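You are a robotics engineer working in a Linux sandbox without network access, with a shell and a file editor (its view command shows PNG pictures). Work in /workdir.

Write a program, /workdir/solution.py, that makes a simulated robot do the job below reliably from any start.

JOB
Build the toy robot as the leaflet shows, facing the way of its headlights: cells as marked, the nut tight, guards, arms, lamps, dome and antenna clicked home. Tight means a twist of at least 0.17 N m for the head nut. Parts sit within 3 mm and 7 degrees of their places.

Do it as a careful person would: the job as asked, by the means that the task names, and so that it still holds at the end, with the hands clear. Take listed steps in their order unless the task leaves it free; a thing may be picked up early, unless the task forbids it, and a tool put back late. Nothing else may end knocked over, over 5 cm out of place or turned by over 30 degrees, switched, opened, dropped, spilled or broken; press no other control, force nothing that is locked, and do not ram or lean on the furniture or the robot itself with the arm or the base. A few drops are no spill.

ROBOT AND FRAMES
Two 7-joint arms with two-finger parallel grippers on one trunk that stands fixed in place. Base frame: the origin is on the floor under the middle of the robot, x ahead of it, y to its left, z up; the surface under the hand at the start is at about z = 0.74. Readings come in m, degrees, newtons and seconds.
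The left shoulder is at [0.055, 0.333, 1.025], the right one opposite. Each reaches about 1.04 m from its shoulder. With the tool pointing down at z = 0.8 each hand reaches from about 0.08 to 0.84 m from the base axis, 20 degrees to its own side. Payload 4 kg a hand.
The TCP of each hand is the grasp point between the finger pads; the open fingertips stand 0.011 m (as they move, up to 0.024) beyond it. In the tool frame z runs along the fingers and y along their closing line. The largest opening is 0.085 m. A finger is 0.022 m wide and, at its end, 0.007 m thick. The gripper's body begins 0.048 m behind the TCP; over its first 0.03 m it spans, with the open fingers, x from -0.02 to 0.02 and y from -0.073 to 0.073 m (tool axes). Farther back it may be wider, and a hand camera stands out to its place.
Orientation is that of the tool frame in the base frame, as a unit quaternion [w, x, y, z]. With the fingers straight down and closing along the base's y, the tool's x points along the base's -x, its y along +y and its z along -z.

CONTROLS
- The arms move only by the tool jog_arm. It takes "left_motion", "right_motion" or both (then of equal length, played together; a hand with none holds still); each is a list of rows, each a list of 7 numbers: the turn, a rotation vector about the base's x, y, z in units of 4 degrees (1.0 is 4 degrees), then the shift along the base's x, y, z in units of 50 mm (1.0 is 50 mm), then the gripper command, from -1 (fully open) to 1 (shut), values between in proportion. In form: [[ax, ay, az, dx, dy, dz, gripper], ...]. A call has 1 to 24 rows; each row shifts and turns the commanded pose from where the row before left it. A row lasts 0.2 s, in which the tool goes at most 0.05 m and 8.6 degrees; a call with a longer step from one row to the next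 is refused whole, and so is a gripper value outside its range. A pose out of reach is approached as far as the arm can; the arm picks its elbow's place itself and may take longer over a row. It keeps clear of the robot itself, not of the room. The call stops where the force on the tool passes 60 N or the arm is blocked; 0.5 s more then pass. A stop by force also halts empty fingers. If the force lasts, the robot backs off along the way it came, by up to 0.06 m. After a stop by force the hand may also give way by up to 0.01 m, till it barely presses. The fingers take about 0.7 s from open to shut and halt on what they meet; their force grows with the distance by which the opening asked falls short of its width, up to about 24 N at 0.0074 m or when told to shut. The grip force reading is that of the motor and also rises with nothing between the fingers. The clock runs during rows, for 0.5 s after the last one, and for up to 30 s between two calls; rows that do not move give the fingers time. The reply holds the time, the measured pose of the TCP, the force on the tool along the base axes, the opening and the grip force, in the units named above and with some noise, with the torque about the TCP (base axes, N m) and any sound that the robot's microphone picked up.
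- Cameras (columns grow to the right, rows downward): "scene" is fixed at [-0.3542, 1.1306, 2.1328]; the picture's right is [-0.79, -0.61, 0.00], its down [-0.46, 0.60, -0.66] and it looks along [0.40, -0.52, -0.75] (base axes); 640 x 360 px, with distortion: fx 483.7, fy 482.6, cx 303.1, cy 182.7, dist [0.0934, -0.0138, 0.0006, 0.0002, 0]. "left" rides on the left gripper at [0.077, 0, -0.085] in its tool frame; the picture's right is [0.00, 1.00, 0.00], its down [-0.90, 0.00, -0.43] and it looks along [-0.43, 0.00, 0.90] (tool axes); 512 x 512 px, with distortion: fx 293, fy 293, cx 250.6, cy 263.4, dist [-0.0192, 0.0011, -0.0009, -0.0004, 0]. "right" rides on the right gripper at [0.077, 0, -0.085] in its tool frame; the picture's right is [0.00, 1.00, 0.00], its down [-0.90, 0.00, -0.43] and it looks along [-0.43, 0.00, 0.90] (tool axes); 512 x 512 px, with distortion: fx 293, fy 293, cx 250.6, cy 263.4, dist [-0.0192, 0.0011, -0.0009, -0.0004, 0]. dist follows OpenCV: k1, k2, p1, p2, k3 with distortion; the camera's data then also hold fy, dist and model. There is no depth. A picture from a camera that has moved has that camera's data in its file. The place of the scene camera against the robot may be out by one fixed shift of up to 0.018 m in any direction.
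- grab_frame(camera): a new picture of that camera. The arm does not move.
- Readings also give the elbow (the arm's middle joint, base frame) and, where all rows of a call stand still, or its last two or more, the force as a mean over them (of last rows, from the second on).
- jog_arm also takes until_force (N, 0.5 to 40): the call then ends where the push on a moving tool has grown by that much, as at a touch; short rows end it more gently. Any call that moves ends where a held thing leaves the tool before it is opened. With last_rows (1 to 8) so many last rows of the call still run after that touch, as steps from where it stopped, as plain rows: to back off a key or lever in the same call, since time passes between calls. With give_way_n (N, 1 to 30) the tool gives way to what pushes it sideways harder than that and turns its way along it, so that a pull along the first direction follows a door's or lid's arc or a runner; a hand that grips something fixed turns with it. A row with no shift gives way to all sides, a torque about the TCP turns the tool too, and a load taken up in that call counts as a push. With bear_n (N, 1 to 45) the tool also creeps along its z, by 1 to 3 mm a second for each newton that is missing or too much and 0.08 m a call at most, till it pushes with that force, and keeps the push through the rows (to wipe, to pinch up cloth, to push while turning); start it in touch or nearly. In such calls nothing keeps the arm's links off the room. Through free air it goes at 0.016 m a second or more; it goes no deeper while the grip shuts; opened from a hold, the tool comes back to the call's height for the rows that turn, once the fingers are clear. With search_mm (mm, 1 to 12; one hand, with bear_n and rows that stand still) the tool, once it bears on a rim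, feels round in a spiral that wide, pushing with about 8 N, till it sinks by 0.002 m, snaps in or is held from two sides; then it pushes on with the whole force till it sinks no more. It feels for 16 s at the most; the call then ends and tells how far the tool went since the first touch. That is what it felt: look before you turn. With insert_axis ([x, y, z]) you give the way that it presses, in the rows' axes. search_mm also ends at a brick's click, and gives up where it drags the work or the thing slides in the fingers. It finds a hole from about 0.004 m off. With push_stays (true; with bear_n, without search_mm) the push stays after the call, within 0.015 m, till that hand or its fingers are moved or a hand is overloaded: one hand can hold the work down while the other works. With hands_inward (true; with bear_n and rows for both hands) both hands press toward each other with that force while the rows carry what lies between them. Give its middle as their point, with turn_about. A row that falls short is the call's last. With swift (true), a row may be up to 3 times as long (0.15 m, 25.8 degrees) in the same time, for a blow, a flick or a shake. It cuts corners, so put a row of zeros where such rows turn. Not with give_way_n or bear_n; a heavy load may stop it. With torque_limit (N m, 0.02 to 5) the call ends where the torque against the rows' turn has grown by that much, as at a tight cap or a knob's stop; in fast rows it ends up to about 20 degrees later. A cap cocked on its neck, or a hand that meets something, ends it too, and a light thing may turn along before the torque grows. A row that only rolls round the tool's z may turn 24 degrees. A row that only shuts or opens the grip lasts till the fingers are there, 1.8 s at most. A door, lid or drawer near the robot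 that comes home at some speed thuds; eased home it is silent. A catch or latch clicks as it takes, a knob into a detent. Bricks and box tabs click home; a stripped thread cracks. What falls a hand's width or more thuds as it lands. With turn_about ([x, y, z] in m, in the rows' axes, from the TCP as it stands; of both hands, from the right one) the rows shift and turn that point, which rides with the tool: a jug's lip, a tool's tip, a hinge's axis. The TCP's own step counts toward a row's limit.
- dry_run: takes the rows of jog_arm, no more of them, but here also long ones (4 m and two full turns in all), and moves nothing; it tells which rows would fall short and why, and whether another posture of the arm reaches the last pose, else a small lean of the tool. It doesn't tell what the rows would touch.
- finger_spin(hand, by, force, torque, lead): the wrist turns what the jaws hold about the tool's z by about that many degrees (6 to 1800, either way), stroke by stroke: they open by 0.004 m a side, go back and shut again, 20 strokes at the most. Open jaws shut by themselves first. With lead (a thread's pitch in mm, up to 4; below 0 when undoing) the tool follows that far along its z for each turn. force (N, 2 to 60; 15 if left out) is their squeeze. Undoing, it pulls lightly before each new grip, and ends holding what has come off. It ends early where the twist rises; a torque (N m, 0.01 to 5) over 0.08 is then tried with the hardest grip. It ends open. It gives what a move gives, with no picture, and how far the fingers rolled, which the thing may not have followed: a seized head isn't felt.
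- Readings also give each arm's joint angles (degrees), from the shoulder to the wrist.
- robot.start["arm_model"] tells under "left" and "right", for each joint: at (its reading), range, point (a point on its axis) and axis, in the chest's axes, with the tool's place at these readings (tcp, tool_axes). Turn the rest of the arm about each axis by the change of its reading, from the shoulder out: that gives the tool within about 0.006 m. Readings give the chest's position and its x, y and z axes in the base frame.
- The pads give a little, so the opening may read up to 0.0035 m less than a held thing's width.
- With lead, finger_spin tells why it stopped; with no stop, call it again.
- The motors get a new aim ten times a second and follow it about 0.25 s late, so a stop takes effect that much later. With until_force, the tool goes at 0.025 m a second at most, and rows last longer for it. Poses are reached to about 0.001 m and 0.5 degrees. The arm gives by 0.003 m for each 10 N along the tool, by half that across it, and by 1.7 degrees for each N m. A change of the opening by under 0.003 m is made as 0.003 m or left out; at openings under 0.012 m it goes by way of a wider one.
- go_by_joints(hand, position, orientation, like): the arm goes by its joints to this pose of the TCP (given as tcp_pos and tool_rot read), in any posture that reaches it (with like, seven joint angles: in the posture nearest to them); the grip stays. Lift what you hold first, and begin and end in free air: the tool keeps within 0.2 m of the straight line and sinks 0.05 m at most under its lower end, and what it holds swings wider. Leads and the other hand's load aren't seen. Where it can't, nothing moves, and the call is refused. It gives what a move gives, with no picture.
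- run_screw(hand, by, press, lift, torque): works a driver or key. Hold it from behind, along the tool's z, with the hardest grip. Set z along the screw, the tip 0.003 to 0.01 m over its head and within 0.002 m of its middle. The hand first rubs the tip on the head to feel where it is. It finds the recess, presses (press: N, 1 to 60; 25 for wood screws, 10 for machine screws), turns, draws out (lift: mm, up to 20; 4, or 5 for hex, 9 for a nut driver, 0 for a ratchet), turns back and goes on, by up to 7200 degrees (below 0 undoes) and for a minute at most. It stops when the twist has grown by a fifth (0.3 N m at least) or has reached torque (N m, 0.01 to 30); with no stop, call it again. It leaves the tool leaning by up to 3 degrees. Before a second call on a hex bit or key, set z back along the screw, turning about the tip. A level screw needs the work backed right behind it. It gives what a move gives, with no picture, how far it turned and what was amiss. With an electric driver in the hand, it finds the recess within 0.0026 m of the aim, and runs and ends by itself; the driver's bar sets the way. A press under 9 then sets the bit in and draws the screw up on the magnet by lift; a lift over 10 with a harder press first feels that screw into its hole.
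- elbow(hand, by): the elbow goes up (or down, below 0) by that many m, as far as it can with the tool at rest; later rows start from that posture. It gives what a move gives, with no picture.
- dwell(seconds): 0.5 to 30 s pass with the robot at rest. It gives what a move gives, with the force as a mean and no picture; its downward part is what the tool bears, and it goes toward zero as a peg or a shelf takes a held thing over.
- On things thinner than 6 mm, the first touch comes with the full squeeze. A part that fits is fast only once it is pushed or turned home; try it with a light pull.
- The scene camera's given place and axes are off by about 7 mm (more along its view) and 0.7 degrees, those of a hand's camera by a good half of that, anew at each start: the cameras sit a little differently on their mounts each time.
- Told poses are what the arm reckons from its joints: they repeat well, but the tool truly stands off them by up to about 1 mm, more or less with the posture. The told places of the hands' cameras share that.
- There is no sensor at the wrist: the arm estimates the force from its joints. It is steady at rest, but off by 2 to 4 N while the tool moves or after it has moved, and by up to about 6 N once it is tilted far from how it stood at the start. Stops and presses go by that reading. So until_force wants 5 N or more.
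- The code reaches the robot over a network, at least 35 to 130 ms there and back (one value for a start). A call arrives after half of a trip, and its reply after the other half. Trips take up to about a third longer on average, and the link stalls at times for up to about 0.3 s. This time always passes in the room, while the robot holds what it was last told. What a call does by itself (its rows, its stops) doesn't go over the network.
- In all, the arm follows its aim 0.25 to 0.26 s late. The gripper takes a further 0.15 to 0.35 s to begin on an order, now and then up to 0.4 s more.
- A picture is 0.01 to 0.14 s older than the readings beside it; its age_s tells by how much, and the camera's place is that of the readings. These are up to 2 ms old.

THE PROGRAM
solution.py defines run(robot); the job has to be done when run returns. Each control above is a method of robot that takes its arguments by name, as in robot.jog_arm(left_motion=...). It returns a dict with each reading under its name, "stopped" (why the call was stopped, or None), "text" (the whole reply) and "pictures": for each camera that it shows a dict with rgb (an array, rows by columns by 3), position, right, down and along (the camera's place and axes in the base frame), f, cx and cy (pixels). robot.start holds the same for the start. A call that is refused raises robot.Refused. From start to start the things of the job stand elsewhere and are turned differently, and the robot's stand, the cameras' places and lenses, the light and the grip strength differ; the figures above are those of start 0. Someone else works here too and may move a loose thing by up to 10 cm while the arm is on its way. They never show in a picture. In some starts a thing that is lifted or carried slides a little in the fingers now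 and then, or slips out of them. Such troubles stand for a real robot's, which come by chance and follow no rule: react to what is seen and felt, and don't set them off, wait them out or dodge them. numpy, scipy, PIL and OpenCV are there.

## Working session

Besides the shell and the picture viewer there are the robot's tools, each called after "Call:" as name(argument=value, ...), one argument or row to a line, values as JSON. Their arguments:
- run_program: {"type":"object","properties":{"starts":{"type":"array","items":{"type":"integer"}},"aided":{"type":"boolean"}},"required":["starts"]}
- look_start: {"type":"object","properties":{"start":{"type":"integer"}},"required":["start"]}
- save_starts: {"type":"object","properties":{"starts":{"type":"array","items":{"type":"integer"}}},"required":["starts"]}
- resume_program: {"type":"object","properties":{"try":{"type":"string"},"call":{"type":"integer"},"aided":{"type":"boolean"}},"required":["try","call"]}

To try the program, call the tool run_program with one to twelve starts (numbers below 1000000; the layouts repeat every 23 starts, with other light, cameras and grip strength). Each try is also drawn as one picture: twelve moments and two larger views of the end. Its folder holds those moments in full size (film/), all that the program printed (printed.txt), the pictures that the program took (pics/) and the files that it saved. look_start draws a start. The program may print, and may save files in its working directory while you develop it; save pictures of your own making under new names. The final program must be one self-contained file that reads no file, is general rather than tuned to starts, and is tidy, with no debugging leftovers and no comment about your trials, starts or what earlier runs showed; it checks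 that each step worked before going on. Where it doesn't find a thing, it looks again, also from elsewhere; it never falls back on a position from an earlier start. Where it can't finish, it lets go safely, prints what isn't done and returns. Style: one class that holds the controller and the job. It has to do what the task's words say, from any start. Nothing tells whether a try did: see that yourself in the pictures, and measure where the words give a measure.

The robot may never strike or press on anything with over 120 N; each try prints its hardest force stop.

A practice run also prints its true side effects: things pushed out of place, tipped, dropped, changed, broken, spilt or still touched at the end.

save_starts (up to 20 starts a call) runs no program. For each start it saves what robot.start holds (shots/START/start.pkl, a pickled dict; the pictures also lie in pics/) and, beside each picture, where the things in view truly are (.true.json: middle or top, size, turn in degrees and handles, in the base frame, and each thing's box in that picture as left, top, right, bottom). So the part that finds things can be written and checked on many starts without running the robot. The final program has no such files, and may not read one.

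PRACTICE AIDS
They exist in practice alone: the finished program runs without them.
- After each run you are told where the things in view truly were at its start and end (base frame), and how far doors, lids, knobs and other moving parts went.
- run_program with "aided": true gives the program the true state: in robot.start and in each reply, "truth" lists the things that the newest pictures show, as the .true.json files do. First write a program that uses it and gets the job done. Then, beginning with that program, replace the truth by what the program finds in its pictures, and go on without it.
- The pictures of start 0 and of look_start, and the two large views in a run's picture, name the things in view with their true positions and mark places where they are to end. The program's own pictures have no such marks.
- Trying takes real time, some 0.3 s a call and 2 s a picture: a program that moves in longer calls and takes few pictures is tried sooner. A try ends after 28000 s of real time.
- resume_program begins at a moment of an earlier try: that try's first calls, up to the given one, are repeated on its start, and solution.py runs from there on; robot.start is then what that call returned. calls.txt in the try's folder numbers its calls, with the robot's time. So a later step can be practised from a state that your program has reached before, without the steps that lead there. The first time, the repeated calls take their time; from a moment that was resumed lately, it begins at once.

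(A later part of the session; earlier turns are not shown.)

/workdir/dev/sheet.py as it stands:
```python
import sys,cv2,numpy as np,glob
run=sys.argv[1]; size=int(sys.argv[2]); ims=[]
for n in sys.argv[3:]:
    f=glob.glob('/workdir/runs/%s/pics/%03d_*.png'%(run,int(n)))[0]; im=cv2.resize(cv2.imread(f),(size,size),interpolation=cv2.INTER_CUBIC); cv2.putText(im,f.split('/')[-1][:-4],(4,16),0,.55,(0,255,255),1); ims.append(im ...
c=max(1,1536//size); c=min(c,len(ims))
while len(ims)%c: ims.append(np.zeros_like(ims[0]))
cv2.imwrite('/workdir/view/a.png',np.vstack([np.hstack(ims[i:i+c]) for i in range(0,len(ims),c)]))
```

View /workdir/view/a.png

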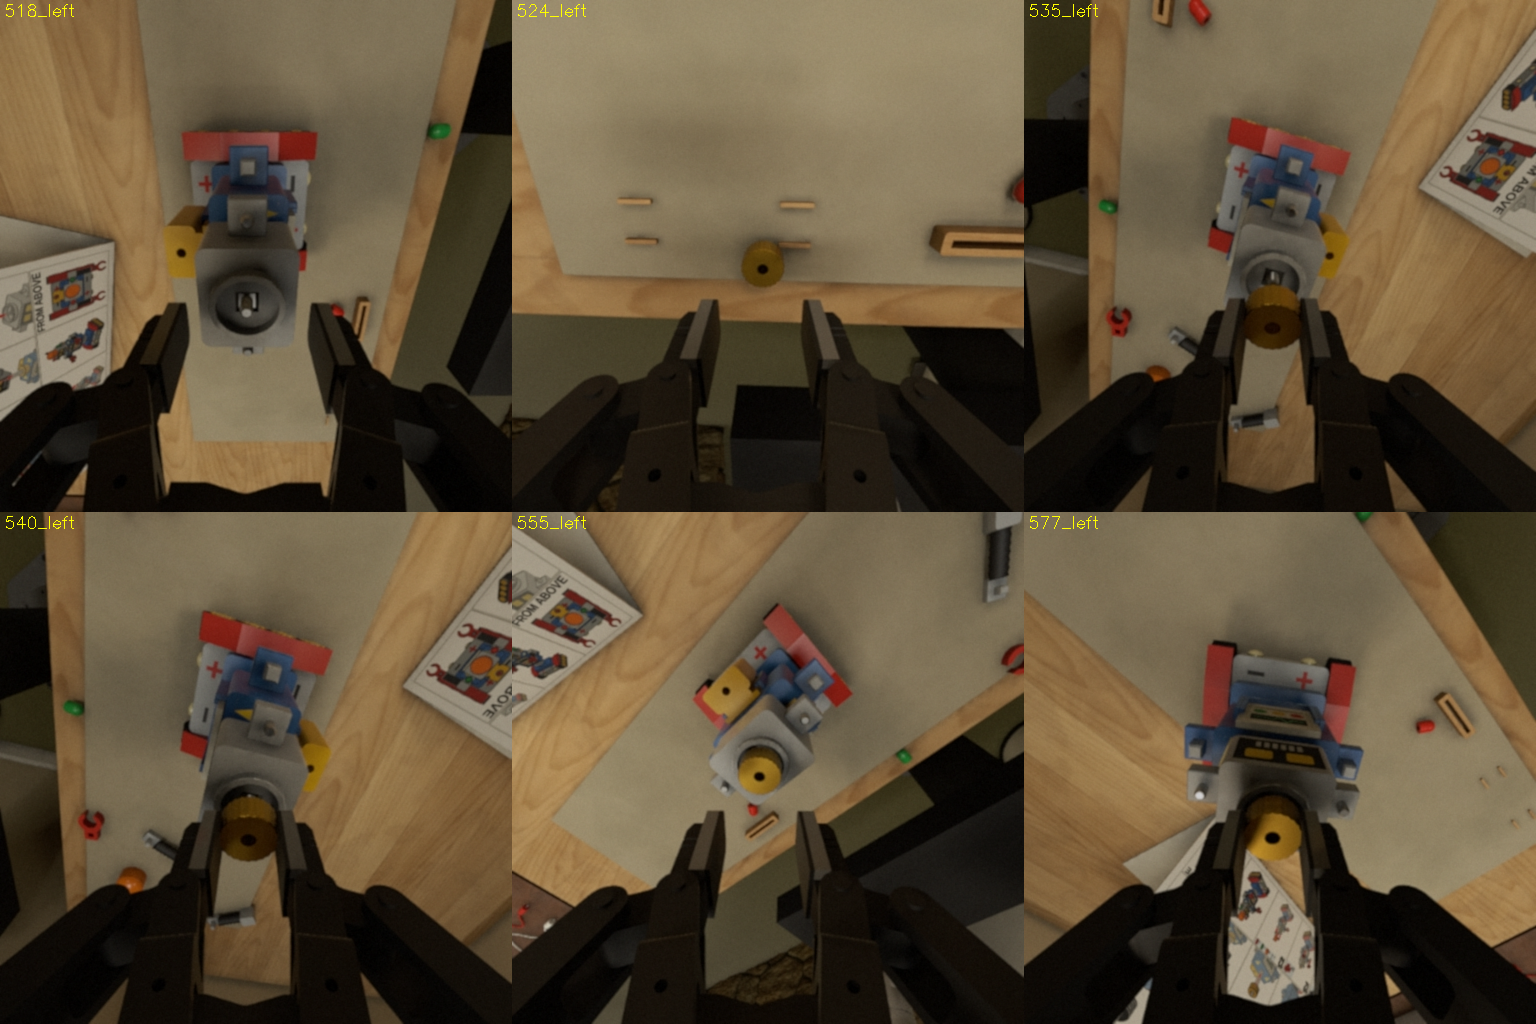

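```bash
cd /workdir/runs/025_start250; python /workdir/dev/sheet.py 025_start250 512 197 202 215 220 228 235; grep -n "def on_seat" -A32 /workdir/src/h_find.py; cat /workdir/src/g_fit.py
```

```text
314:def on_seat(shape, seat, depth, play, views, bodies):
315-    """The pose at or over a seat that the views bear out best, whether that is home, and the lead of that answer."""
316-    fits = []
317-    for up in np.r_[np.arange(0, min(depth + 3 * MM, 0.024), 4 * MM), np.arange(0.024, depth + 3 * MM, 7 * MM)]:
318-        if up < 0.024 or max(found.merit for found in fits) < 0.85:
319-            fits.append(judged(shape, shift(up * UP) @ seat, certainty((0.0007, 0.0007, 0.002), (2, 2, 3)), views, bodies, (4, 2.5, 1.5)))
320-            fits[-1].home = np.all(np.less(apart(fits[-1].T, seat), (play, 5)))
321-    best = max(fits, key=lambda found: found.score)
322-    best.lead = lead_of(best, [Record(score=0)] + [found for found in fits if found.home != best.home])
323-    return best
324-
325-
326-def mark_free(views, bodies, mat):
327-    for view in views:
328-        view.free = uncovered(view, bodies) * on_bench(view, mat)
329-
330-
331-def search(kind, views, bodies, mat, sides):
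332-    """The best find of a part anywhere on the bench, among what the bodies leave uncovered."""
333-    mark_free(views, bodies, mat)
334-    best = Record(merit=0, lead=0)
335-    for spot in [home[:3, 3] for home in stand_of(kind, mat)] + list(hot_spots(kind, views, mat)[:5]):
336-        found = identify(kind, spot, views, bodies, mat, sides)
337-        if found.score > 0 and inland(mat, moved(found.T, kind.shape.middle)) > 0:
338-            found.merit -= 0.5 * np.exp(-found.score / 100) * (kind.name == "panel")  # the bare mat has its colour, too
339-            best = max(best, found, key=lambda found: found.merit)
340-        if best.merit > 0.85 or best.merit > 0.6 and kind.name in HOMES and best.T[2, 2] > 0.9:
341-            break
342-    return best


# ---------------------------------------------------------------- fitting shapes to edges

PLAY = np.array([1, 1, 1, 2, 2, 2])  # a camera's shift (m) and turn (rad) for each metre of its slack


def bystanders(view, shape, T, bodies):
    """Those of the bodies, and the fingers, that may hide a shape or lie right behind it."""
    eye = view.camera[:3, 3]
    centre = moved(T, shape.centre) - eye
    spread = lambda radius, to: np.degrees(np.arcsin(min(1.0, radius / np.linalg.norm(to))))
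    near = []
    for other, place in list(bodies) + [(view.fingers, view.tool)]:
        to = moved(place, other.centre) - eye
        if other is not shape or place is not T:
            if angle(centre, to) < spread(shape.radius, centre) + spread(other.radius, to):
                near.append((other, place))
    return near


def edge_places(view, edge, pixels, reach):
    """Where the picture has an edge across from each outline point, and how far to trust it."""
    steps = np.arange(-reach - 2.5, reach + 2.6, 0.5)
    along = edge.normal[:, ::-1] * (1, -1)
    grid = pixels[:, None] + steps[:, None] * edge.normal[:, None]
    profile = sum(cv2.remap(view.image, (grid + k * along[:, None]).astype(np.float32), None, cv2.INTER_CUBIC,
                            borderMode=cv2.BORDER_REPLICATE).astype(np.float32) for k in (-1, 0, 1)) / 3
    slope = np.linalg.norm(profile[:, 6:-2] - profile[:, 2:-6], axis=2) / 2
    low, here, high = slope[:, :-2], slope[:, 1:-1], slope[:, 2:]
    first, second = (colour_index(view, side) for side in (profile[:, :-10], profile[:, 10:]))
    a, b = edge.materials[:, :1], edge.materials[:, 1:]
    suits = COLOUR_FITS[first, a] * COLOUR_FITS[second, b]
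    suits = suits * np.where(a == b, 0.5, 1 - 0.8 * np.maximum(COLOUR_FITS[first, b] * (b > 0), COLOUR_FITS[second, a] * (a > 0)))
    merit = (here >= low) & (here >= high)
    merit = merit * here ** 2 / (here ** 2 + 36) * (0.05 + suits)
    rows = np.arange(len(pixels))
    best = rows, np.argmax(merit * here ** 0.25 * np.exp(-0.5 * (steps[5:-5] / reach) ** 2), axis=1)
    shifts = steps[5:-5][best[1]] + 0.25 * (low - high)[best] / np.minimum((low - 2 * here + high)[best], -1e-6)
    return pixels + np.clip(shifts, -reach - 1, reach + 1)[:, None] * edge.normal, np.minimum(1.0, 2.5 * merit[best])


def sighting(view, shape, T, bodies, reach):
    """The outline of a shape in a view, matched to the picture's edges."""
    size = view.focal[0] * shape.radius / np.linalg.norm(moved(T, shape.centre) - view.camera[:3, 3])
    edge = outline(view, shape, T, bystanders(view, shape, T, bodies), np.clip(size / 25, 1.2, 3.5))
    if edge is not None:
        edge.found, edge.trust = edge_places(view, edge, project(view, moved(T, edge.points))[0], reach)
    return edge


def misses(view, edge, T):
    """By how many pixels the picture's edges lie off an outline, and how that changes with the pose of the shape,
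    with the play of the camera, and with a swelling of the shape."""
    world = moved(T, edge.points)
    pixels, depth = project(view, world)
    slope = np.c_[edge.normal * view.focal, -np.sum(edge.normal * (pixels - view.centre), axis=1)]
    slope = slope / depth[:, None] @ view.camera[:3, :3].T
    camera = np.c_[slope, np.cross(world - view.camera[:3, 3], slope)] * view.slack * PLAY
    swelling = 0.2 * np.diff(np.int8(edge.materials == 0), axis=1)
    miss = np.sum((edge.found - pixels) * edge.normal, axis=1) - swelling[:, 0] * view.play[6]
    return miss, np.c_[slope, np.cross(world - T[:3, 3], slope), camera, swelling]


def evidence(view, edge, T, reach):
    """Normal equations for nudging T, and the change of the view's play that goes with a nudge."""
    miss, J = misses(view, edge, T)
    weight = edge.trust * np.where(edge.plain, 1.0, 0.4) / (1 + (miss / (0.2 + 0.3 * reach)) ** 2) ** 2
    weight = weight / (0.4 ** 2 * (1 + weight.sum() / 120))
    H, b = J.T @ (J * weight[:, None]), J.T @ (weight * miss)
    coupled = np.linalg.solve(H[6:, 6:] + np.eye(7), np.c_[H[6:, :6], b[6:] - view.play])
    return H[:6, :6] - H[:6, 6:] @ coupled[:, :6], b[:6] - H[:6, 6:] @ coupled[:, 6], coupled


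def support(view, edge, T):
    """The log odds that the picture shows an outline; how many of its points show, and how many should."""
    miss = misses(view, edge, T)[0]
    crease = edge.materials[:, 0] == edge.materials[:, 1]
    faint = np.where(crease | ~edge.plain, 0.6, 0.2)
    odds = np.log(faint + (1 - faint) * edge.trust * 5 * np.exp(-0.5 * (miss / 0.6) ** 2))
    weight = np.where(crease, 0.3, 1.0)
    return (odds.sum() * edge.spacing / 2.5 - view.play @ view.play / 2,
            weight @ (np.minimum(1, 2 * edge.trust) * (np.abs(miss) < 1.2)), weight.sum())


def certainty(metres, degrees, frame=None, lever=np.zeros(3)):
    """The information matrix of spreads along, and about, the axes of a frame at the end of a lever."""
    spread = np.r_[np.broadcast_to(metres, 3), np.radians(np.broadcast_to(degrees, 3))]
    carried = np.eye(6)
    carried[:3, 3:] = np.cross(np.eye(3), lever).T
    carried = carried if frame is None else np.kron(np.eye(2), frame[:3, :3].T) @ carried
    return carried.T @ np.diag(spread ** -2.0) @ carried


def fit(shape, guess, prior, views, bodies, reaches=(5, 3, 2, 1.5), start=None):
    """The pose near the guess that suits the views, with their support and the share of its outline that they match.
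    It comes with copies of the views whose cameras have taken up their slack."""
    T, views = guess if start is None else start, [Record(**vars(view)) for view in views]
    for reach in reaches:
        edges = [(view, edge) for view in views if (edge := sighting(view, shape, T, bodies, reach)) is not None]
        for _ in range(3):
            terms = [evidence(view, edge, T, reach) for view, edge in edges]
            H = prior + sum(term[0] for term in terms)
            step = np.linalg.solve(H, prior @ offset(guess, T) + sum(term[1] for term in terms))
            T = nudged(T, step)
            for (view, _), (_, _, coupled) in zip(edges, terms):
                change = coupled @ np.r_[-step, 1]
                view.play, view.camera = view.play + change, nudged(view.camera, -change[:6] * view.slack * PLAY)
    odds, shown, seen = sum((np.array(support(view, edge, T)) for view, edge in edges), np.zeros(3))
    return Record(T=T, information=H, views=views, support=odds, seen=seen, match=shown / max(seen, 1))


def calibrate(views, landmarks, reaches):
    """Corrects the views and the landmarks: for each hand, its camera's mount and the bias of its readings."""
    hands = {hand: 12 * i for i, hand in enumerate(HANDS)}
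    first = 12 * len(HANDS)
    prior = linalg.block_diag(*[certainty(4 * MM, 0.6), certainty(0.6 * MM, 1e-3)] * len(HANDS), *[m.prior for m in landmarks])
    guesses = [mark.T for mark in landmarks]
    mounts = {view.hand: inverse(view.tool) @ view.camera for view in views}
    biases = {view.hand: nudged(np.eye(4), offset(view.tool, view.told)) for view in views}
    for reach in reaches:
        bodies = [(mark.shape, mark.T) for mark in landmarks]
        pairs = [(view, k, sighting(view, *body, bodies, reach)) for view in views for k, body in enumerate(bodies)]
        pairs += [(view, None, sighting(view, view.fingers, view.tool, [], reach)) for view in views]
        for _ in range(3):
            H, b = prior, prior @ np.concatenate(
                [np.r_[offset(MOUNT, mounts[hand]), offset(np.eye(4), biases[hand])] for hand in HANDS]
                + [offset(guess, mark.T) for guess, mark in zip(guesses, landmarks)])
            for view, k, edge in pairs:
                if edge is None:
                    continue
                T = view.tool if k is None else landmarks[k].T
                more_H, more_b, _ = evidence(view, edge, T, reach)
                link, carried = np.zeros((6, len(b))), np.eye(6)
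                carried[:3, 3:] = np.cross(T[:3, 3] - view.camera[:3, 3], np.eye(3))
                link[:, hands[view.hand]:][:, :6] = -carried @ np.kron(np.eye(2), view.tool[:3, :3])
                if k is not None:
                    link[:3, hands[view.hand] + 6:][:, :3] = -np.eye(3)
                    link[:, first + 6 * k:][:, :6] = np.eye(6)
                H, b = H + link.T @ more_H @ link, b + link.T @ more_b
            steps = iter(np.linalg.solve(H, b).reshape(-1, 6))
            for hand in HANDS:
                mounts[hand], biases[hand] = nudged(mounts[hand], next(steps)), nudged(biases[hand], next(steps))
            for mark in landmarks:
                mark.T = nudged(mark.T, next(steps))
            for view in views:
                view.tool = shift(biases[view.hand][:3, 3]) @ view.told
                view.camera = view.tool @ mounts[view.hand]
    return mounts, {hand: bias[:3, 3] for hand, bias in biases.items()}
```

View /workdir/view/a.png

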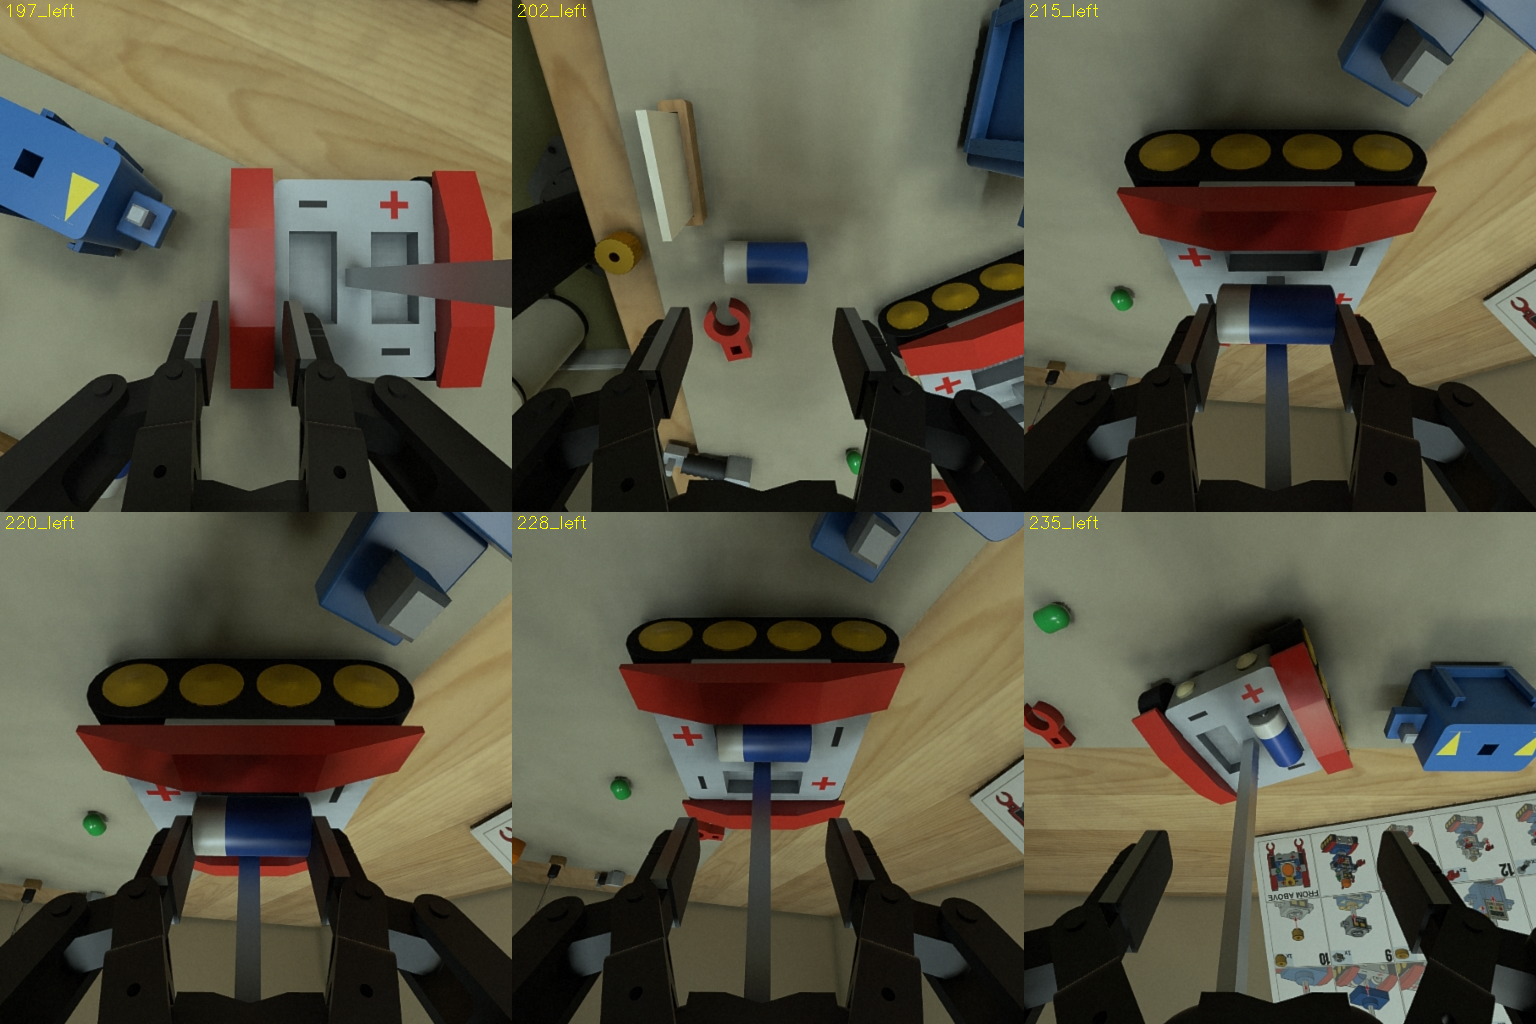

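```bash
cd /workdir/runs/025_start250; python /workdir/dev/sheet.py 025_start250 384 241 249 265 270 279 285 300 306 317 326 334 339 346 351 356 362 367 371 380 387
```

```text
(no output)
```

View /workdir/view/a.png

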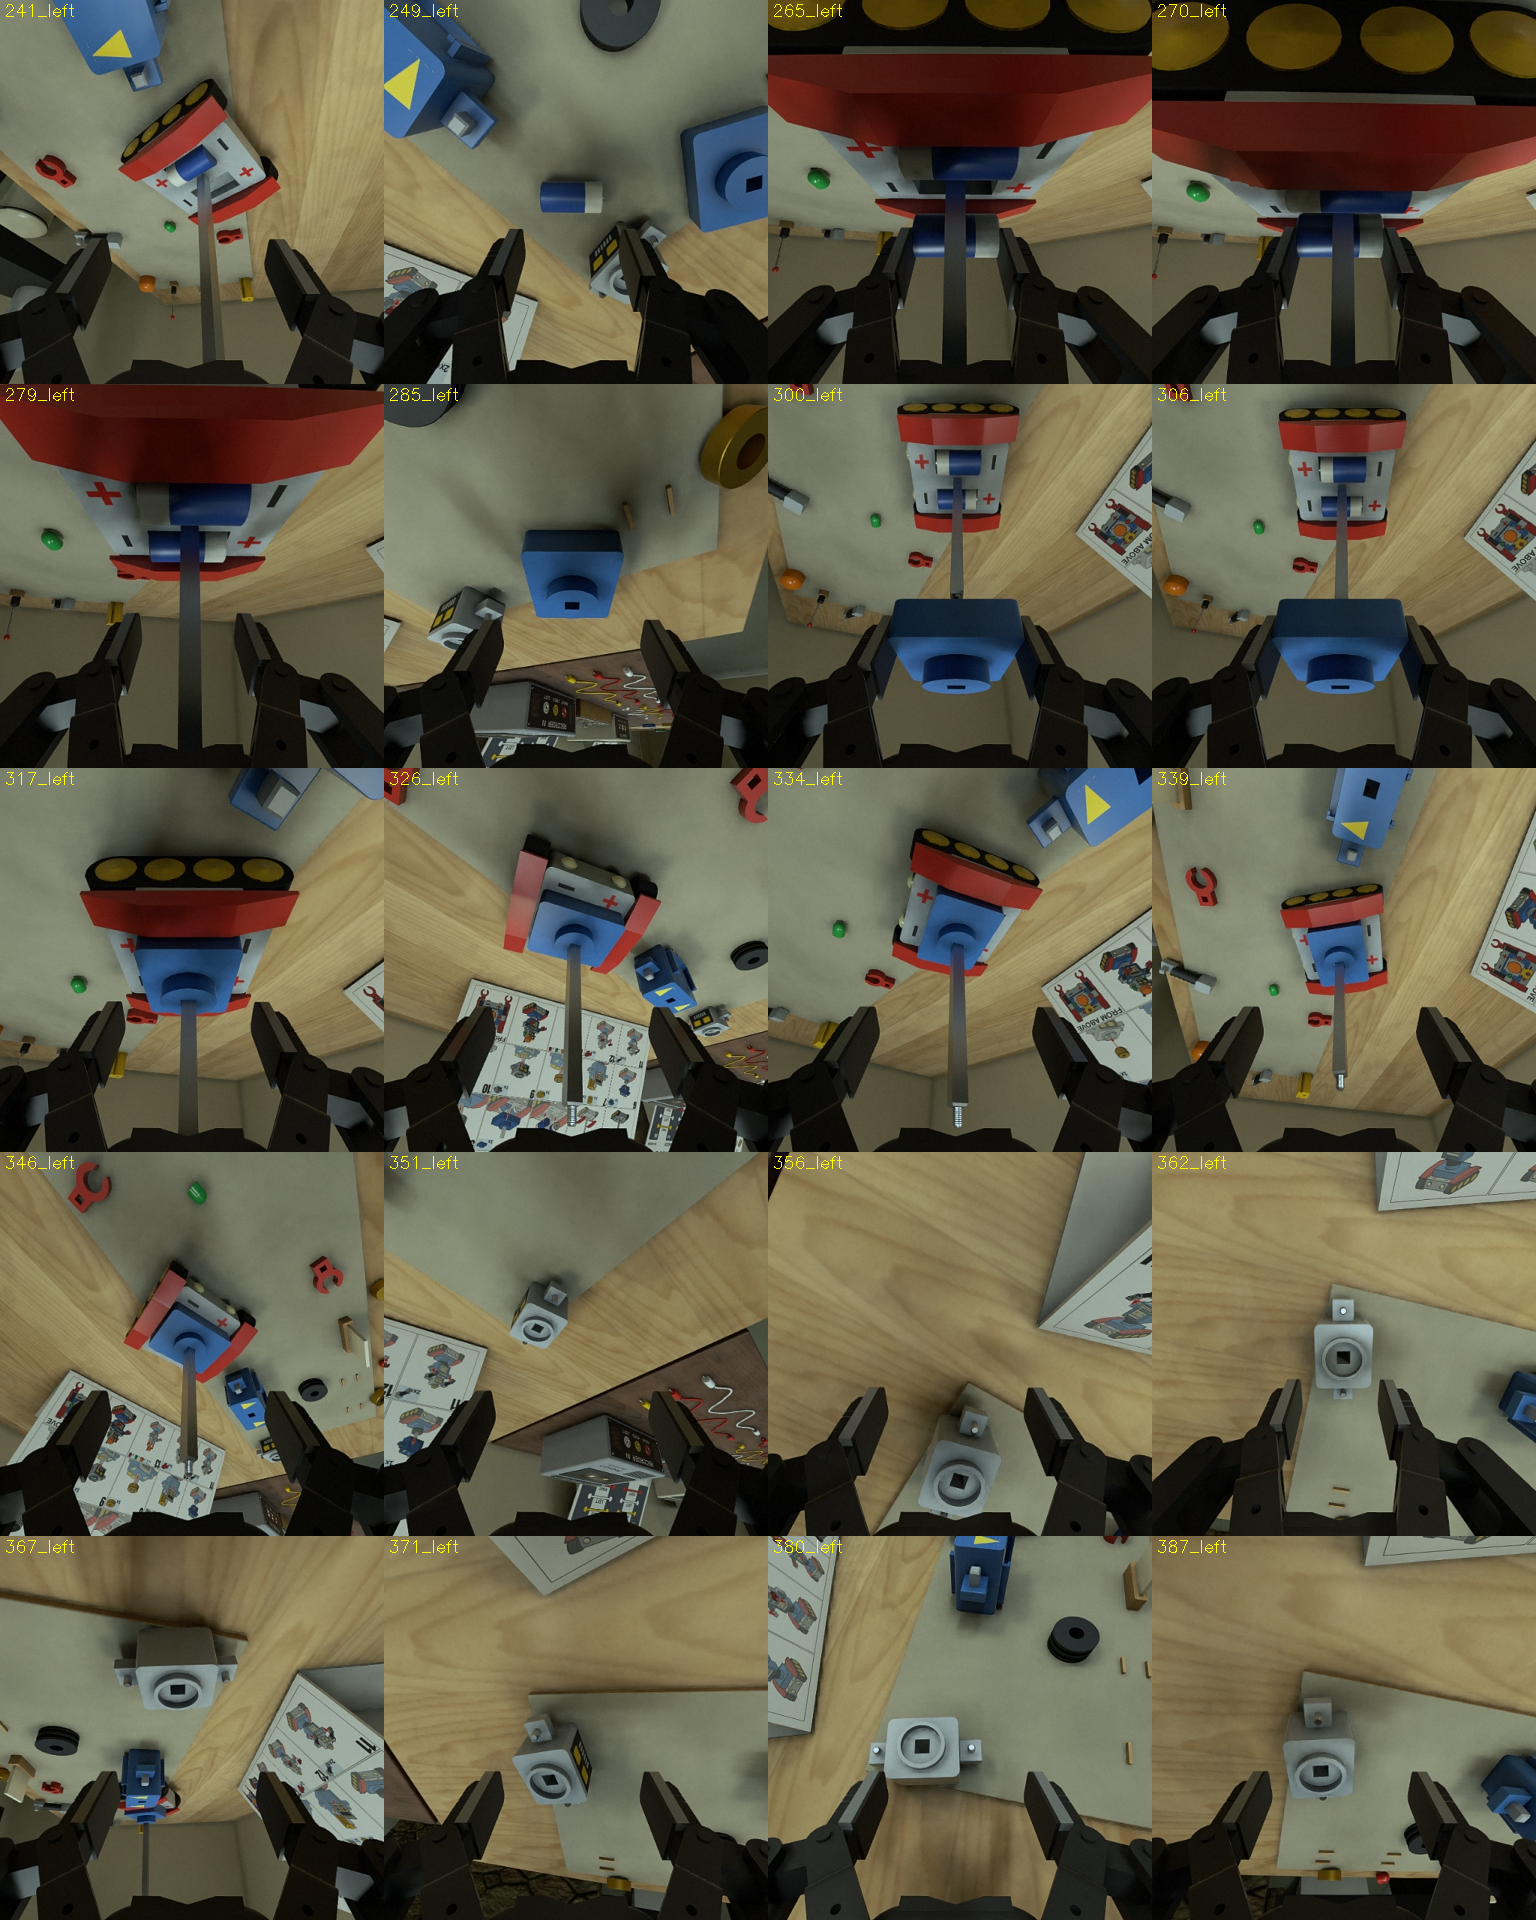

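```bash
cd /workdir/src; cat f_colour.py; sed -n 1,313p h_find.py
```

```text
# ---------------------------------------------------------------- colours

# Each material's shades against the mat: share; mean brightness, blueness, redness; their spread (Cholesky).
SHADES = {
    "mat": [(100, -0.2, -0.3, 0, 18, 0.2, 2, -0.3, 0, 1.8)],
    "wood": [(100, 0.7, -17, 14, 19, 0.7, 2.6, -1.4, -1, 2.5)],
    "blue": [(4, -115, 48, -11, 30, -3, 16, 3, -7, 6),
             (5, -78, 53, -27, 23, -0.1, 6.6, 0, -2.3, 3),
             (26, -75, 47, -23, 26, -0.1, 8.9, 0.6, -4.6, 3.3),
             (69, -3, 58, -27, 21, -1.9, 7.9, 1.3, -5, 2.3)],
    "navy": [(10, -148, 48, -3, 23, 6, 17, -2, -3, 6),
             (53, -46, 78, -25, 24, 3.8, 6.9, -1.2, -3.3, 2.7),
             (47, -21, 71, -21, 24, -5.9, 9.1, 2.7, -3.7, 2.3)],
    "red": [(3, -143, -4, 128, 23, -0.4, 4, 7.4, -5, 13),
            (4, -145, -12, 80, 25, 0, 6, 4, -3, 16),
            (7, -90, -14, 102, 27, 2.1, 3.8, -3.1, -4.3, 13),
            (54, -52, -7.1, 112, 21, 1.9, 3.8, -3.8, -7.3, 8.4),
            (39, -20, 6.1, 68, 21, 2.7, 3.8, -11, -11, 9.8)],
    "green": [(4, -165, -75, -75, 25, -6, 14, -7, 15, 8),
              (6, -135, -60, -56, 27, -3, 9, -5, 4, 9),
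              (63, -58, -68, -91, 21, 1.7, 5, -1.7, 5, 6.5),
              (37, -32, -50, -77, 25, 12, 11, 11, 11, 3.6)],
    "orange": [(4, -115, -50, 78, 22, -3, 7, 0, -3, 6),
               (23, -53, -51, 59, 33, 1.9, 8.2, -1.6, -5.2, 3.4),
               (77, -43, -70, 70, 24, -2.8, 6.3, -0.4, -2.1, 3)],
    "gold": [(3, -105, -75, 35, 24, -4, 9, -2, 2, 8),
             (32, -52, -60, 22, 30, 4.3, 13, -2.6, -3.1, 3),
             (37, -42, -87, 25, 29, -3.3, 8.3, -3, -0.9, 3.5),
             (31, 27, -56, -2.1, 15, 1.8, 10, -0.8, -1.8, 5.1),
             (8, 40, -22, 4, 9, 4, 6, -2, 0, 3)],
    "grey": [(6, -108, -2, 2, 34, 2, 6.5, -1, -2.3, 3),
             (20, -47, 7.7, -2.6, 24, 1.5, 4.4, -0.4, -1.4, 2.4),
             (80, 14, 17, -6.9, 24, 0.9, 2.3, -0.4, -0.4, 1.8)],
    "black": [(4, -200, -10, 10, 20, -3, 10, 1, -1, 8),
              (17, -147, -6.2, 5.1, 29, 2.2, 6.4, -1, -1.5, 3.8),
              (83, -90, 9.6, -2.4, 29, 3, 3.6, -1.6, -0.6, 2.6)],
    "cream": [(8, -85, -13, 12, 38, 1, 8, -1, -1, 5),
              (18, -13, -2.6, 2.2, 23, -0.3, 3.6, -0.3, -1.4, 2.5),
              (82, 29, 10, -4.3, 22, 1.9, 3.1, -1, -0.8, 1.9)],
    "steel": [(14, -130, -3, 4, 30, 4, 6, -2, -1.5, 3.3),
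              (44, -40, -1.6, 3.5, 21, 1.9, 6, -0.8, -3.6, 3.1),
              (56, -17, 14, -5.1, 20, 1.3, 3.5, -0.6, -1.3, 2.2)],
    "brass": [(7, -140, -56, 42, 21, -5, 8, -2, 0, 6),
              (16, -80, -79, 37, 21, -0.1, 7.9, -1, -0.1, 7.4),
              (56, -24, -63, 20, 38, 4.4, 6.4, -5.1, -2, 3.2),
              (29, 33, -38, -3.3, 19, 7.2, 12, -4.7, -5.1, 5.2)],
    "glass": [(100, -4.3, -10, 0.1, 22, 1.5, 3.3, -1.2, -0.9, 2.1)],
    "hole": [(100, -200, -20, 15, 17, -7, 15, 0, 0, 35)],
}
TONE_LOW, TONE_STEP, TONE_COUNT = np.array([-230, -130, -120]), np.array([12, 2.5, 2.5]), (28, 100, 108)


def colour_tables():
    """For every tone and material: how well the two agree, and the log odds against the bare bench."""
    tone = TONE_LOW + TONE_STEP * (np.indices(TONE_COUNT).reshape(3, -1).T + 0.5)
    density = np.full((len(tone), len(MATERIALS)), 2e-8, np.float32)
    for name, shades in SHADES.items():
        for share, *numbers in shades:
            spread = np.zeros((3, 3))
            spread[np.tril_indices(3)] = numbers[3:]
            far = np.sum(((tone - numbers[:3]) @ np.linalg.inv(spread).T) ** 2, axis=1)
            density[:, MATERIAL[name]] += share / 1400 / np.linalg.det(spread) * (1 + far / 8) ** -5.5
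    fits = density / (density + 0.15 * density.max(1, keepdims=True) + 1e-7)
    fits[:, MATERIAL["other"]] = 1
    fits[:, MATERIAL["cream"]] = fits[:, [MATERIAL["cream"], MATERIAL["mat"]]].max(1)  # in shadow it looks like the mat
    bench = 0.6 * density[:, [MATERIAL["mat"]]] + 0.4 * density[:, [MATERIAL["wood"]]]
    return fits, np.clip(np.log(density / (bench + 0.03 * density.max(1, keepdims=True) + 1e-7)), -3, 3)


COLOUR_FITS, COLOUR_ODDS = colour_tables()


def colour_index(view, colours):
    """Rows of the colour tables for colours from a view."""
    r, g, b = np.moveaxis(colours * (128 / view.white).astype(np.float32), -1, 0)
    total = r + g + b + 45
    tone = (100 * np.log(total / 429), 300 * (b - g) / total, 300 * (r - g) / total)
    return np.ravel_multi_index([((t - low) / step).astype(int) for t, low, step in zip(tone, TONE_LOW, TONE_STEP)],
                                TONE_COUNT, mode="clip")


def whiteness(views):
    """The colour of the mat in a camera's views."""
    pixels = np.mgrid[4:508:6, 4:316:6].reshape(2, -1).T
    colours = []
    for view in views:
        x, y, _ = at_height(view, pixels, MAT_TOP).T
        colours.append(view.image[pixels[:, 1], pixels[:, 0]][(x > 0.2) & (x < 0.75) & (np.abs(y - 0.1) < 0.55)])
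    colours = np.concatenate(colours) + 1.0
    tints = np.log(colours[:, ::2] / colours[:, 1:2])
    tint = np.array([0.145, -0.29])
    for width in (0.07, 0.05, 0.03, 0.03):
        weight = np.exp(-0.5 * np.sum(((tints - tint) / width) ** 2, axis=1)) * (colours[:, 1] > 60)
        tint = weight @ tints / weight.sum()
    return np.exp([tint[0], 0, tint[1]]) * (weight @ colours[:, 1] / weight.sum())


# ---------------------------------------------------------------- finding things on the bench

SIDES = [np.eye(4), turn(0, 90), turn(0, -90), turn(1, 90), turn(1, -90), turn(0, 180)]
ROUND = 24


def come_to_rest(shape, side):
    """The orientation into which a shape falls from one of its sides."""
    tips = turn(2, np.arange(0, 360, 30)) @ turn(1, 1) @ turn(2, -np.arange(0, 360, 30))
    for _ in range(40):
        tries = np.r_[[side], tips @ side]
        side = tries[np.argmin(np.max(tries[:, 2, :3] @ (shape.middle - shape.corners).T, axis=1) + 3e-5 * (np.arange(13) > 0))]
    return side


def kind_of(name, key, spins, common, rare, count=1, reversible=False):
    """A part's telling material, how many turns about z leave it the same, which of the SIDES it often lies on and
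    which after a fall, and whether it is the same upside down."""
    shape = SHAPES[name]
    rests = [come_to_rest(shape, SIDES[int(k)]) for k in common + rare]
    return Record(name=name, shape=shape, key=MATERIAL[key], spins=spins, count=count, sides=rests, common=rests[:len(common)] or rests,
                  reversal=shift(2 * shape.centre[2] * UP) @ SIDES[5] if reversible else np.eye(4))


KINDS = {row[0]: kind_of(*row) for row in (
    ("base", "grey", 1, "0", ""), ("torso", "blue", 1, "0", "135"), ("cover", "blue", 2, "0", "135"), ("head", "grey", 1, "0", "35"),
    ("guard", "red", 2, "0", "15", 2), ("panel", "cream", 1, "", "4"), ("antenna", "red", ROUND, "", "1"),
    ("waist ring", "black", ROUND, "0", "1", 1, True), ("arm", "black", 1, "012", "35", 2), ("cell", "navy", ROUND, "01", "5", 2),
    ("dome", "orange", ROUND, "0", "15"), ("backpack", "gold", 1, "0134", ""), ("neck ring", "brass", ROUND, "0", "1", 1, True),
    ("nut", "brass", ROUND, "015", ""), ("claw", "red", 1, "0", "134", 2, True),
    ("green lamp", "green", ROUND, "01", ""), ("red lamp", "red", ROUND, "01", ""))}
# Turns that leave a part's outline the same, but not its face.
TWINS = {**dict.fromkeys(("base", "torso", "head", "panel"), turn(2, 180)), "backpack": shift(0, 0, 0.05) @ turn(0, 180)}
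PANEL_TURNS = shift(27.15 * MM * UP) @ turn(0, np.arange(0, 360, 90)) @ shift(-27.15 * MM * UP)
HOMES = {"panel": shift(np.r_[PANEL_SLOT, 0] * MM) @ turn(2, 180), "antenna": shift(np.r_[ANTENNA_BLOCK, 0] * MM)}
BENCH = np.array([(-0.183, -0.61), (0.34, 0.58)])


def lookup(view, points, table):
    """The entries of a picture-sized table under world points; zero out of view."""
    pixels, depth = project(view, points)
    pixels[depth < 0.02] = -9
    return cv2.remap(table, np.clip(pixels, -9, 999).astype(np.float32), None, cv2.INTER_NEAREST)


def uncovered(view, bodies):
    """The pixels that show neither the fingers nor one of the bodies."""
    size = view.image.shape[1::-1]
    free = render(view, list(bodies) + [(view.fingers, view.tool)], np.r_[0, 0, size], 2).face < 0
    return cv2.erode(cv2.resize(free.astype(np.float32), size, interpolation=cv2.INTER_NEAREST), np.ones((3, 3)))


def inland(mat, points):
    """How far points are within the part of the table where things may lie."""
    local = moved(inverse(mat), points)[..., :2]
    return np.minimum(local - BENCH[0], BENCH[1] - local).min(-1)


def on_bench(view, mat):
    size = view.image.shape[1::-1]
    pixels = np.stack(np.meshgrid(np.arange(1.5, size[0], 4), np.arange(1.5, size[1], 4)), axis=-1)
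    return cv2.resize(np.float32(inland(mat, at_height(view, pixels, TABLE_TOP)) > 0), size)


def best_border(views, places, inside, outside):
    """The place that has wood on the outside of a border and none on its inside."""
    score = np.zeros(len(places))
    for view in views:
        wood = (cv2.blur(COLOUR_FITS[view.tones, MATERIAL["wood"]], (3, 3)) + 1) * uncovered(view, [])
        for k in range(0, len(places), 4000):
            within, beyond = (lookup(view, moved(places[k:k + 4000], side), wood) for side in (inside, outside))
            score[k:k + 4000] += np.sum((beyond - within) * (within * beyond > 0), axis=1)
    return places[np.argmax(score)]


def grid_of(xs, ys, z, yaws):
    x, y, yaw = np.reshape(np.meshgrid(xs, ys, yaws), (3, -1))
    places = turn(2, yaw)
    places[:, :3, 3] = np.c_[x, y, np.full(len(x), z)]
    return places


def border(half_x, half_y, count):
    """Points along a rectangle's four sides."""
    corners = oblong(half_x, half_y)
    points = np.linspace(corners, np.roll(corners, -1, axis=0), count + 2)[1:-1].reshape(-1, 2)
    return np.c_[points, np.zeros(len(points))] * MM


def find_mat(views):
    places = grid_of(np.arange(0.3, 0.68, 0.008), np.arange(-0.14, 0.26, 0.008), MAT_TOP, (-3, -1.5, 0, 1.5, 3))
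    guess = best_border(views, places, border(131, 421, 12), border(149, 439, 12))
    return fit(MAT, guess, certainty((0.01, 0.01, 1e-4), (0.02, 0.02, 2)), views, [], (8, 4, 2))


def find_leaflet(views, mat):
    card = turn(1, -65) @ shift(0.15, 0, 0)
    inside, outside = (moved(card, border(150 + d, 220 + d, 8)) for d in (-12, 12))
    places = mat @ grid_of(np.arange(0.1, 0.46, 0.012), np.arange(-0.5, 0.5, 0.012), TABLE_TOP - MAT_TOP, np.arange(-42, 43, 4))
    guess = best_border(views, places, inside, outside)
    return fit(LEAFLET, guess, certainty((0.01, 0.01, 0.001), (0.1, 0.1, 3)), views, [], (8, 5, 3))


def floor_under(mat, points):
    local = moved(inverse(mat), points)
    return np.where(np.all(np.abs(local[..., :2]) < np.multiply(MAT_HALF, MM), axis=-1), MAT_TOP, TABLE_TOP)


def standing(shape, orientation, spot):
    """A shape in the given orientation with its middle over a spot and its lowest point on it."""
    R = orientation[:3, :3]
    return pose(spot - np.r_[(R @ shape.middle)[:2], np.min(shape.corners @ R[2])], R)


def settled(shape, T, mat):
    """The pose in which a part comes to rest below T, and how sure that makes it; over the mat's edge it tips."""
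    middle = moved(T, shape.middle)
    local = moved(inverse(mat), middle)
    beyond = np.abs(local[:2]) - np.multiply(MAT_HALF, MM)
    edge = mat @ turn(2, 90 * np.argmax(beyond) + 180 * (local[np.argmax(beyond)] < 0))
    stance = 0.06 if shape.radius > 0.1 else 2 * MM  # the toy tips as soon as one of its tracks is off
    tips = np.arange(0, 33, 2) if -stance < beyond.max() < shape.radius else np.zeros(1)
    tipped = shift(middle) @ edge @ turn(1, tips) @ inverse(edge)
    tipped[:, :3, 3] = middle
    tipped = tipped @ shift(-middle) @ T
    points = moved(tipped, shape.cloud)
    lift = np.max(floor_under(mat, points) - points[..., 2], axis=1)
    best = np.argmin(lift + 1e-5 * tips)
    level = np.ptp(floor_under(mat, points[best] + 2 * MM * np.sign(points[best] - middle))) == 0
    prior = certainty((0.01, 0.01, 3e-4), (1.0, 1.0, 20)) if level else certainty((0.01, 0.01, 0.003), (4, 10, 20), edge)
    return shift(0, 0, lift[best]) @ tipped[best], prior


def footing(T, mat, metres, degrees, play=1.0):
    """The toy's pose at the place of T, where it leans only if a track is beside the mat, and how sure that is."""
    rest = settled(SHAPES["base"], pose(T[:3, 3], turn(2, heading(T))), mat)[0]
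    if angle(rest[:3, 2], UP) > 1:
        rest, play = T if angle(T[:3, 2], rest[:3, 2]) < 2 else rest, 5.0
    return rest, certainty((metres, metres, 0.7 * MM * play), (0.15 * play, 0.15 * play, degrees))


def stand_of(kind, mat):
    """A list with a part's pose in its stand, if it has one."""
    return [mat @ HOMES[kind.name]] if kind.name in HOMES else []


def hot_spots(kind, views, mat):
    """Places on the bench that show a part's telling colour, the likeliest first."""
    shape, step = kind.shape, 4 * MM
    x, y = np.meshgrid(*[np.arange(*ends, step) for ends in BENCH.T])
    points = moved(mat, np.stack([x, y, np.full(x.shape, min(abs(shape.middle[2]), 0.03) + 2 * MM)], axis=-1))
    heat = sum(lookup(v, points, np.maximum(COLOUR_ODDS[v.tones, kind.key] - 1, 0) * v.free) for v in views)
    heat = heat / np.maximum(sum(lookup(v, points, v.free) for v in views), 1)
    size = min(shape.radius, 0.06) / step
    heat = cv2.GaussianBlur(heat, (0, 0), 0.45 * size)
    peaks = (heat == ndimage.maximum_filter(heat, int(1.5 * size))) & (heat > 0.08 * heat.max() + 0.01)
    return points[peaks][np.argsort(-heat[peaks])]


def guesses_at(kind, spot, views, mat, sides):
    """A part on each side and in each heading, slid about a spot to where its colours suit best; best first."""
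    shape = kind.shape
    size = min(shape.radius, 0.075)
    scale, half, slide = size / 15, 22, 12
    offsets = np.moveaxis(np.mgrid[-half - slide:half + slide + 1, -half - slide:half + slide + 1], 0, -1)
    points = spot + scale * np.stack([offsets[..., 1], -offsets[..., 0], 0 * offsets[..., 0]], axis=-1)
    merit = lambda v: lookup(v, points[half:-half, half:-half], v.free).mean() / np.linalg.norm(v.camera[:3, 3] - spot) ** 2
    layers = []
    for view in sorted(views, key=merit)[-2:]:
        eye = view.camera[:3, 3]
        overhead = Record(camera=pose(eye, turn(0, 180)), focal=np.full(2, (eye[2] - spot[2]) / scale),
                          centre=half + (eye - spot)[:2] * (1, -1) / scale)
        odds = {m: lookup(view, points, COLOUR_ODDS[view.tones, m] * view.free) for m in np.unique(shape.materials)}
        layers.append((overhead, odds))
    guesses = []
    for side in sides:
        for yaw in np.arange(0, 360 / (kind.spins if abs(side[2, 2]) > 0.9 else 1), 15):
            T = standing(shape, turn(2, yaw) @ side, np.r_[spot[:2], floor_under(mat, spot)])
            score = 0
            for overhead, odds in layers:
                drawn = render(overhead, [(shape, T)], np.array([0, 0, 2 * half + 1, 2 * half + 1]))
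                materials = drawn.materials[drawn.face]
                score = score + sum(cv2.matchTemplate(odds[m], np.float32(materials == m), cv2.TM_CCORR) for m in odds)
            row, column = np.unravel_index(np.argmax(score), score.shape)
            guesses.append((score.max(), shift((column - slide) * scale, (slide - row) * scale, 0) @ T))
    return [T for _, T in sorted(guesses, key=lambda guess: -guess[0])]


def difference(kind, A, B):
    """The angle between two poses of a part, where turns that leave it the same don't count."""
    spins = kind.spins
    if spins == ROUND:
        return angle(A[:3, 2], B[:3, 2])
    return min(apart(A @ turn(2, 360 * k / spins), B)[1] for k in range(spins))


def contrast(views, shape, T, rivals, bodies):
    """The colour evidence for and against a shape at T, from the pixels that would differ with the rivals in its stead."""
    gains = [np.zeros(0)]
    for view in views:
        box = window(view, shape, T, 4)
        if box is not None:
            others = bystanders(view, shape, T, bodies) + [(view.fingers, view.tool)]
            this, that = (drawn.materials[drawn.face] for drawn in (render(view, some + others, box) for some in ([(shape, T)], rivals)))
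            patch = np.s_[box[1]:box[3], box[0]:box[2]]
            differ = ndimage.binary_erosion(this != that, np.ones((2, 2))) & (view.image[patch].max(2) < 250)
            fits = COLOUR_FITS[view.tones[patch][differ]]
            fits[:, MATERIAL["other"]] = np.maximum(fits[:, MATERIAL["mat"]], fits[:, MATERIAL["wood"]])
            gains.append(fits[np.arange(len(fits)), this[differ]] - fits[np.arange(len(fits)), that[differ]])
    gains = np.concatenate(gains)
    return gains[gains > 0].sum(), -gains[gains < 0].sum()


def judged(shape, guess, prior, views, bodies, reaches=(7, 4, 2.5, 1.5), start=None):
    """A fit with its colour evidence, its score in log odds, and its merit, which is near 1 for a true find."""
    found = fit(shape, guess, prior, views, bodies, reaches, start)
    pro, contra = contrast(found.views, shape, found.T, [], bodies)
    strayed = offset(found.T, guess)
    found.share, found.evidence = (pro + 1) / (pro + contra + 2), pro + contra
    found.score = found.support + 0.15 * (pro - contra) - strayed @ prior @ strayed / 2
    found.merit = (found.match + found.share) / 1.2 - 0.5
    return found


def lead_of(best, rivals):
    """How far a score is ahead of its rivals, in units of what chance makes of it; it is plain beyond 1."""
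    return (best.score - max(rival.score for rival in rivals)) / np.sqrt(2 * abs(best.score) + 20)


def socket_proof(T, views):
    """Evidence that the backpack's socket, a dark spot, is at the end where T has it."""
    total = 0.0
    for view, (sign, end) in itertools.product(views, ((1, T), (-1, T @ TWINS["backpack"]))):
        spots = moved(end, np.c_[np.r_[circle(1.5, 6), np.zeros((1, 2)), circle(6.5, 8)], np.full(15, 50)] * MM)
        to_eye = view.camera[:3, 3] - spots[6]
        size = view.focal[0] * 6.4 * MM * (end[:3, 2] @ to_eye) / (to_eye @ to_eye)
        grey = lookup(view, spots[None], np.float32(view.image.sum(2)) * view.free)[0]
        if size > 2 and grey.min() > 0:
            total += sign * np.clip(0.78 - grey[:7].min() / np.median(grey[7:]), -0.2, 0.3) * (size - 2) * 2
    return total


def twin_proof(kind, T, views, bodies):
    """Evidence that a part is as at T, not as its twin; it is plain beyond 1 or -1."""
    if kind.name == "backpack":
        return socket_proof(T, views)
    return np.subtract(*contrast(views, kind.shape, T, [(kind.shape, T @ TWINS[kind.name])], bodies)) / 150


def identify(kind, spot, views, bodies, mat, sides, known=()):
    """The pose at a spot that the views bear out best, with its lead; their free pixels must be marked."""
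    twin = TWINS.get(kind.name, kind.reversal)
    differs = lambda A, B: min(difference(kind, A, B), difference(kind, A @ twin, B)) > 30
    homes = [home for home in stand_of(kind, mat) if np.linalg.norm((home[:3, 3] - spot)[:2]) < 0.03]
    stood = lambda T: (pose(np.r_[T[:2, 3], MAT_TOP], T), certainty((0.002, 0.002, 0.0006), (3, 3, 2)))
    judge = lambda T: judged(kind.shape, *(stood(T) if homes and T[2, 2] > 0.9 else settled(kind.shape, T, mat)), views, bodies)
    guesses, rivals = guesses_at(kind, spot, views, mat, sides), []
    for k, T in enumerate(guesses):
        new_side = all(angle(T[2, :3], other[2, :3]) > 30 for other in rivals)
        if all(differs(T, other) for other in rivals) and (new_side or len(rivals) < 4 and k < 40):
            rivals.append(T)
    fits = [judge(T) for T in [*known, *homes, *rivals]]
    best = max(fits, key=lambda found: found.score)
    pivot = shift(moved(best.T, kind.shape.centre))
    fits += [judge(pivot @ turn(2, yaw) @ inverse(pivot) @ best.T) for yaw in (0, -12, 12, 180)]
    best = max(fits, key=lambda found: found.score)
    lead = lead_of(best, [Record(score=0)] + [found for found in fits if differs(found.T, best.T)])
    if kind.name in TWINS:
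        proof = twin_proof(kind, best.T, best.views, bodies)
        best, lead = judge(best.T @ twin) if proof < 0 else best, min(lead, abs(proof))
    elif best.T[2, 2] < -0.5:
        best.T = best.T @ twin
    best.lead = lead
    return best


def in_fingers(shape, hold, width, view, bodies, doubt):
    """The pose of a held part that a view bears out best. It may have slid; the farther it would have swung, the
    poorer the fit must be, and the plainer the lead."""
    local = moved(inverse(hold), shape.cloud)
    outside = np.maximum(np.abs(local[:, ::2] - (0, finger_tip(width) - 18 * MM)) - (11 * MM, 18 * MM), 0).sum(1)
    gap = outside - np.abs(local[:, 1])
    pivot = view.tool @ shift(local[gap < gap.min() + 1.5 * MM].mean(0) * (1, 0, 1))
    guess = view.tool @ inverse(hold)
    lever, fall = pivot[:3, 3] - guess[:3, 3], np.degrees(np.arctan2(-view.tool[2, 0], -view.tool[2, 2]))

    def tried(across, along, swung, swings, slides, ways=(0,)):
        fits = []
        for way, swing, slide in itertools.product(ways, swings, slides):
            frame = pivot @ turn(1, way)
            start = frame @ shift(slide * MM * UP) @ turn(1, swing) @ inverse(frame) @ guess
            prior = certainty((across * MM, 0.25 * MM, along * MM), (1, swung, 1), frame, lever)
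            fits.append(judged(shape, guess, prior, [view], bodies, start=start))
        return max(fits, key=lambda found: found.score)

    best = tried(0.8, 1.0, 2, (0,), (0,))
    for good, lead, *search_for in ((np.inf, 0.6, 1.0, 4, 2.5, (0,), (-4, 0, 4, 8), (0, fall)[:1 + (abs(fall) > 15)]),
                                    (np.inf if doubt else 0.85, 1.0, 3, 4, 12, (0, -8, 8, -18, 18), (0, -4, 5)),
                                    (0.7, 2.5, 4, 5, 40, (-30, 30, -45, 45, -62, 62, -80, 80), (0, -4, 5))):
        if best.merit < good and lead_of(other := tried(*search_for), [best]) > lead:
            best = other
    return best


def pushed_toy(shape, T, mat, views, bodies):
    """The best fit of the toy where it may have been pushed a little from T."""
    guess, prior = footing(T, mat, 0.007, 5)
    return max((judged(shape, guess, prior, views, bodies, (10, 6, 3, 2, 1.5), nudged(T, np.r_[xy, 0, 0, 0, yaw]))
                for xy in circle(5 * MM, 4) for yaw in (-0.045, 0.045)), key=lambda found: found.score)
```

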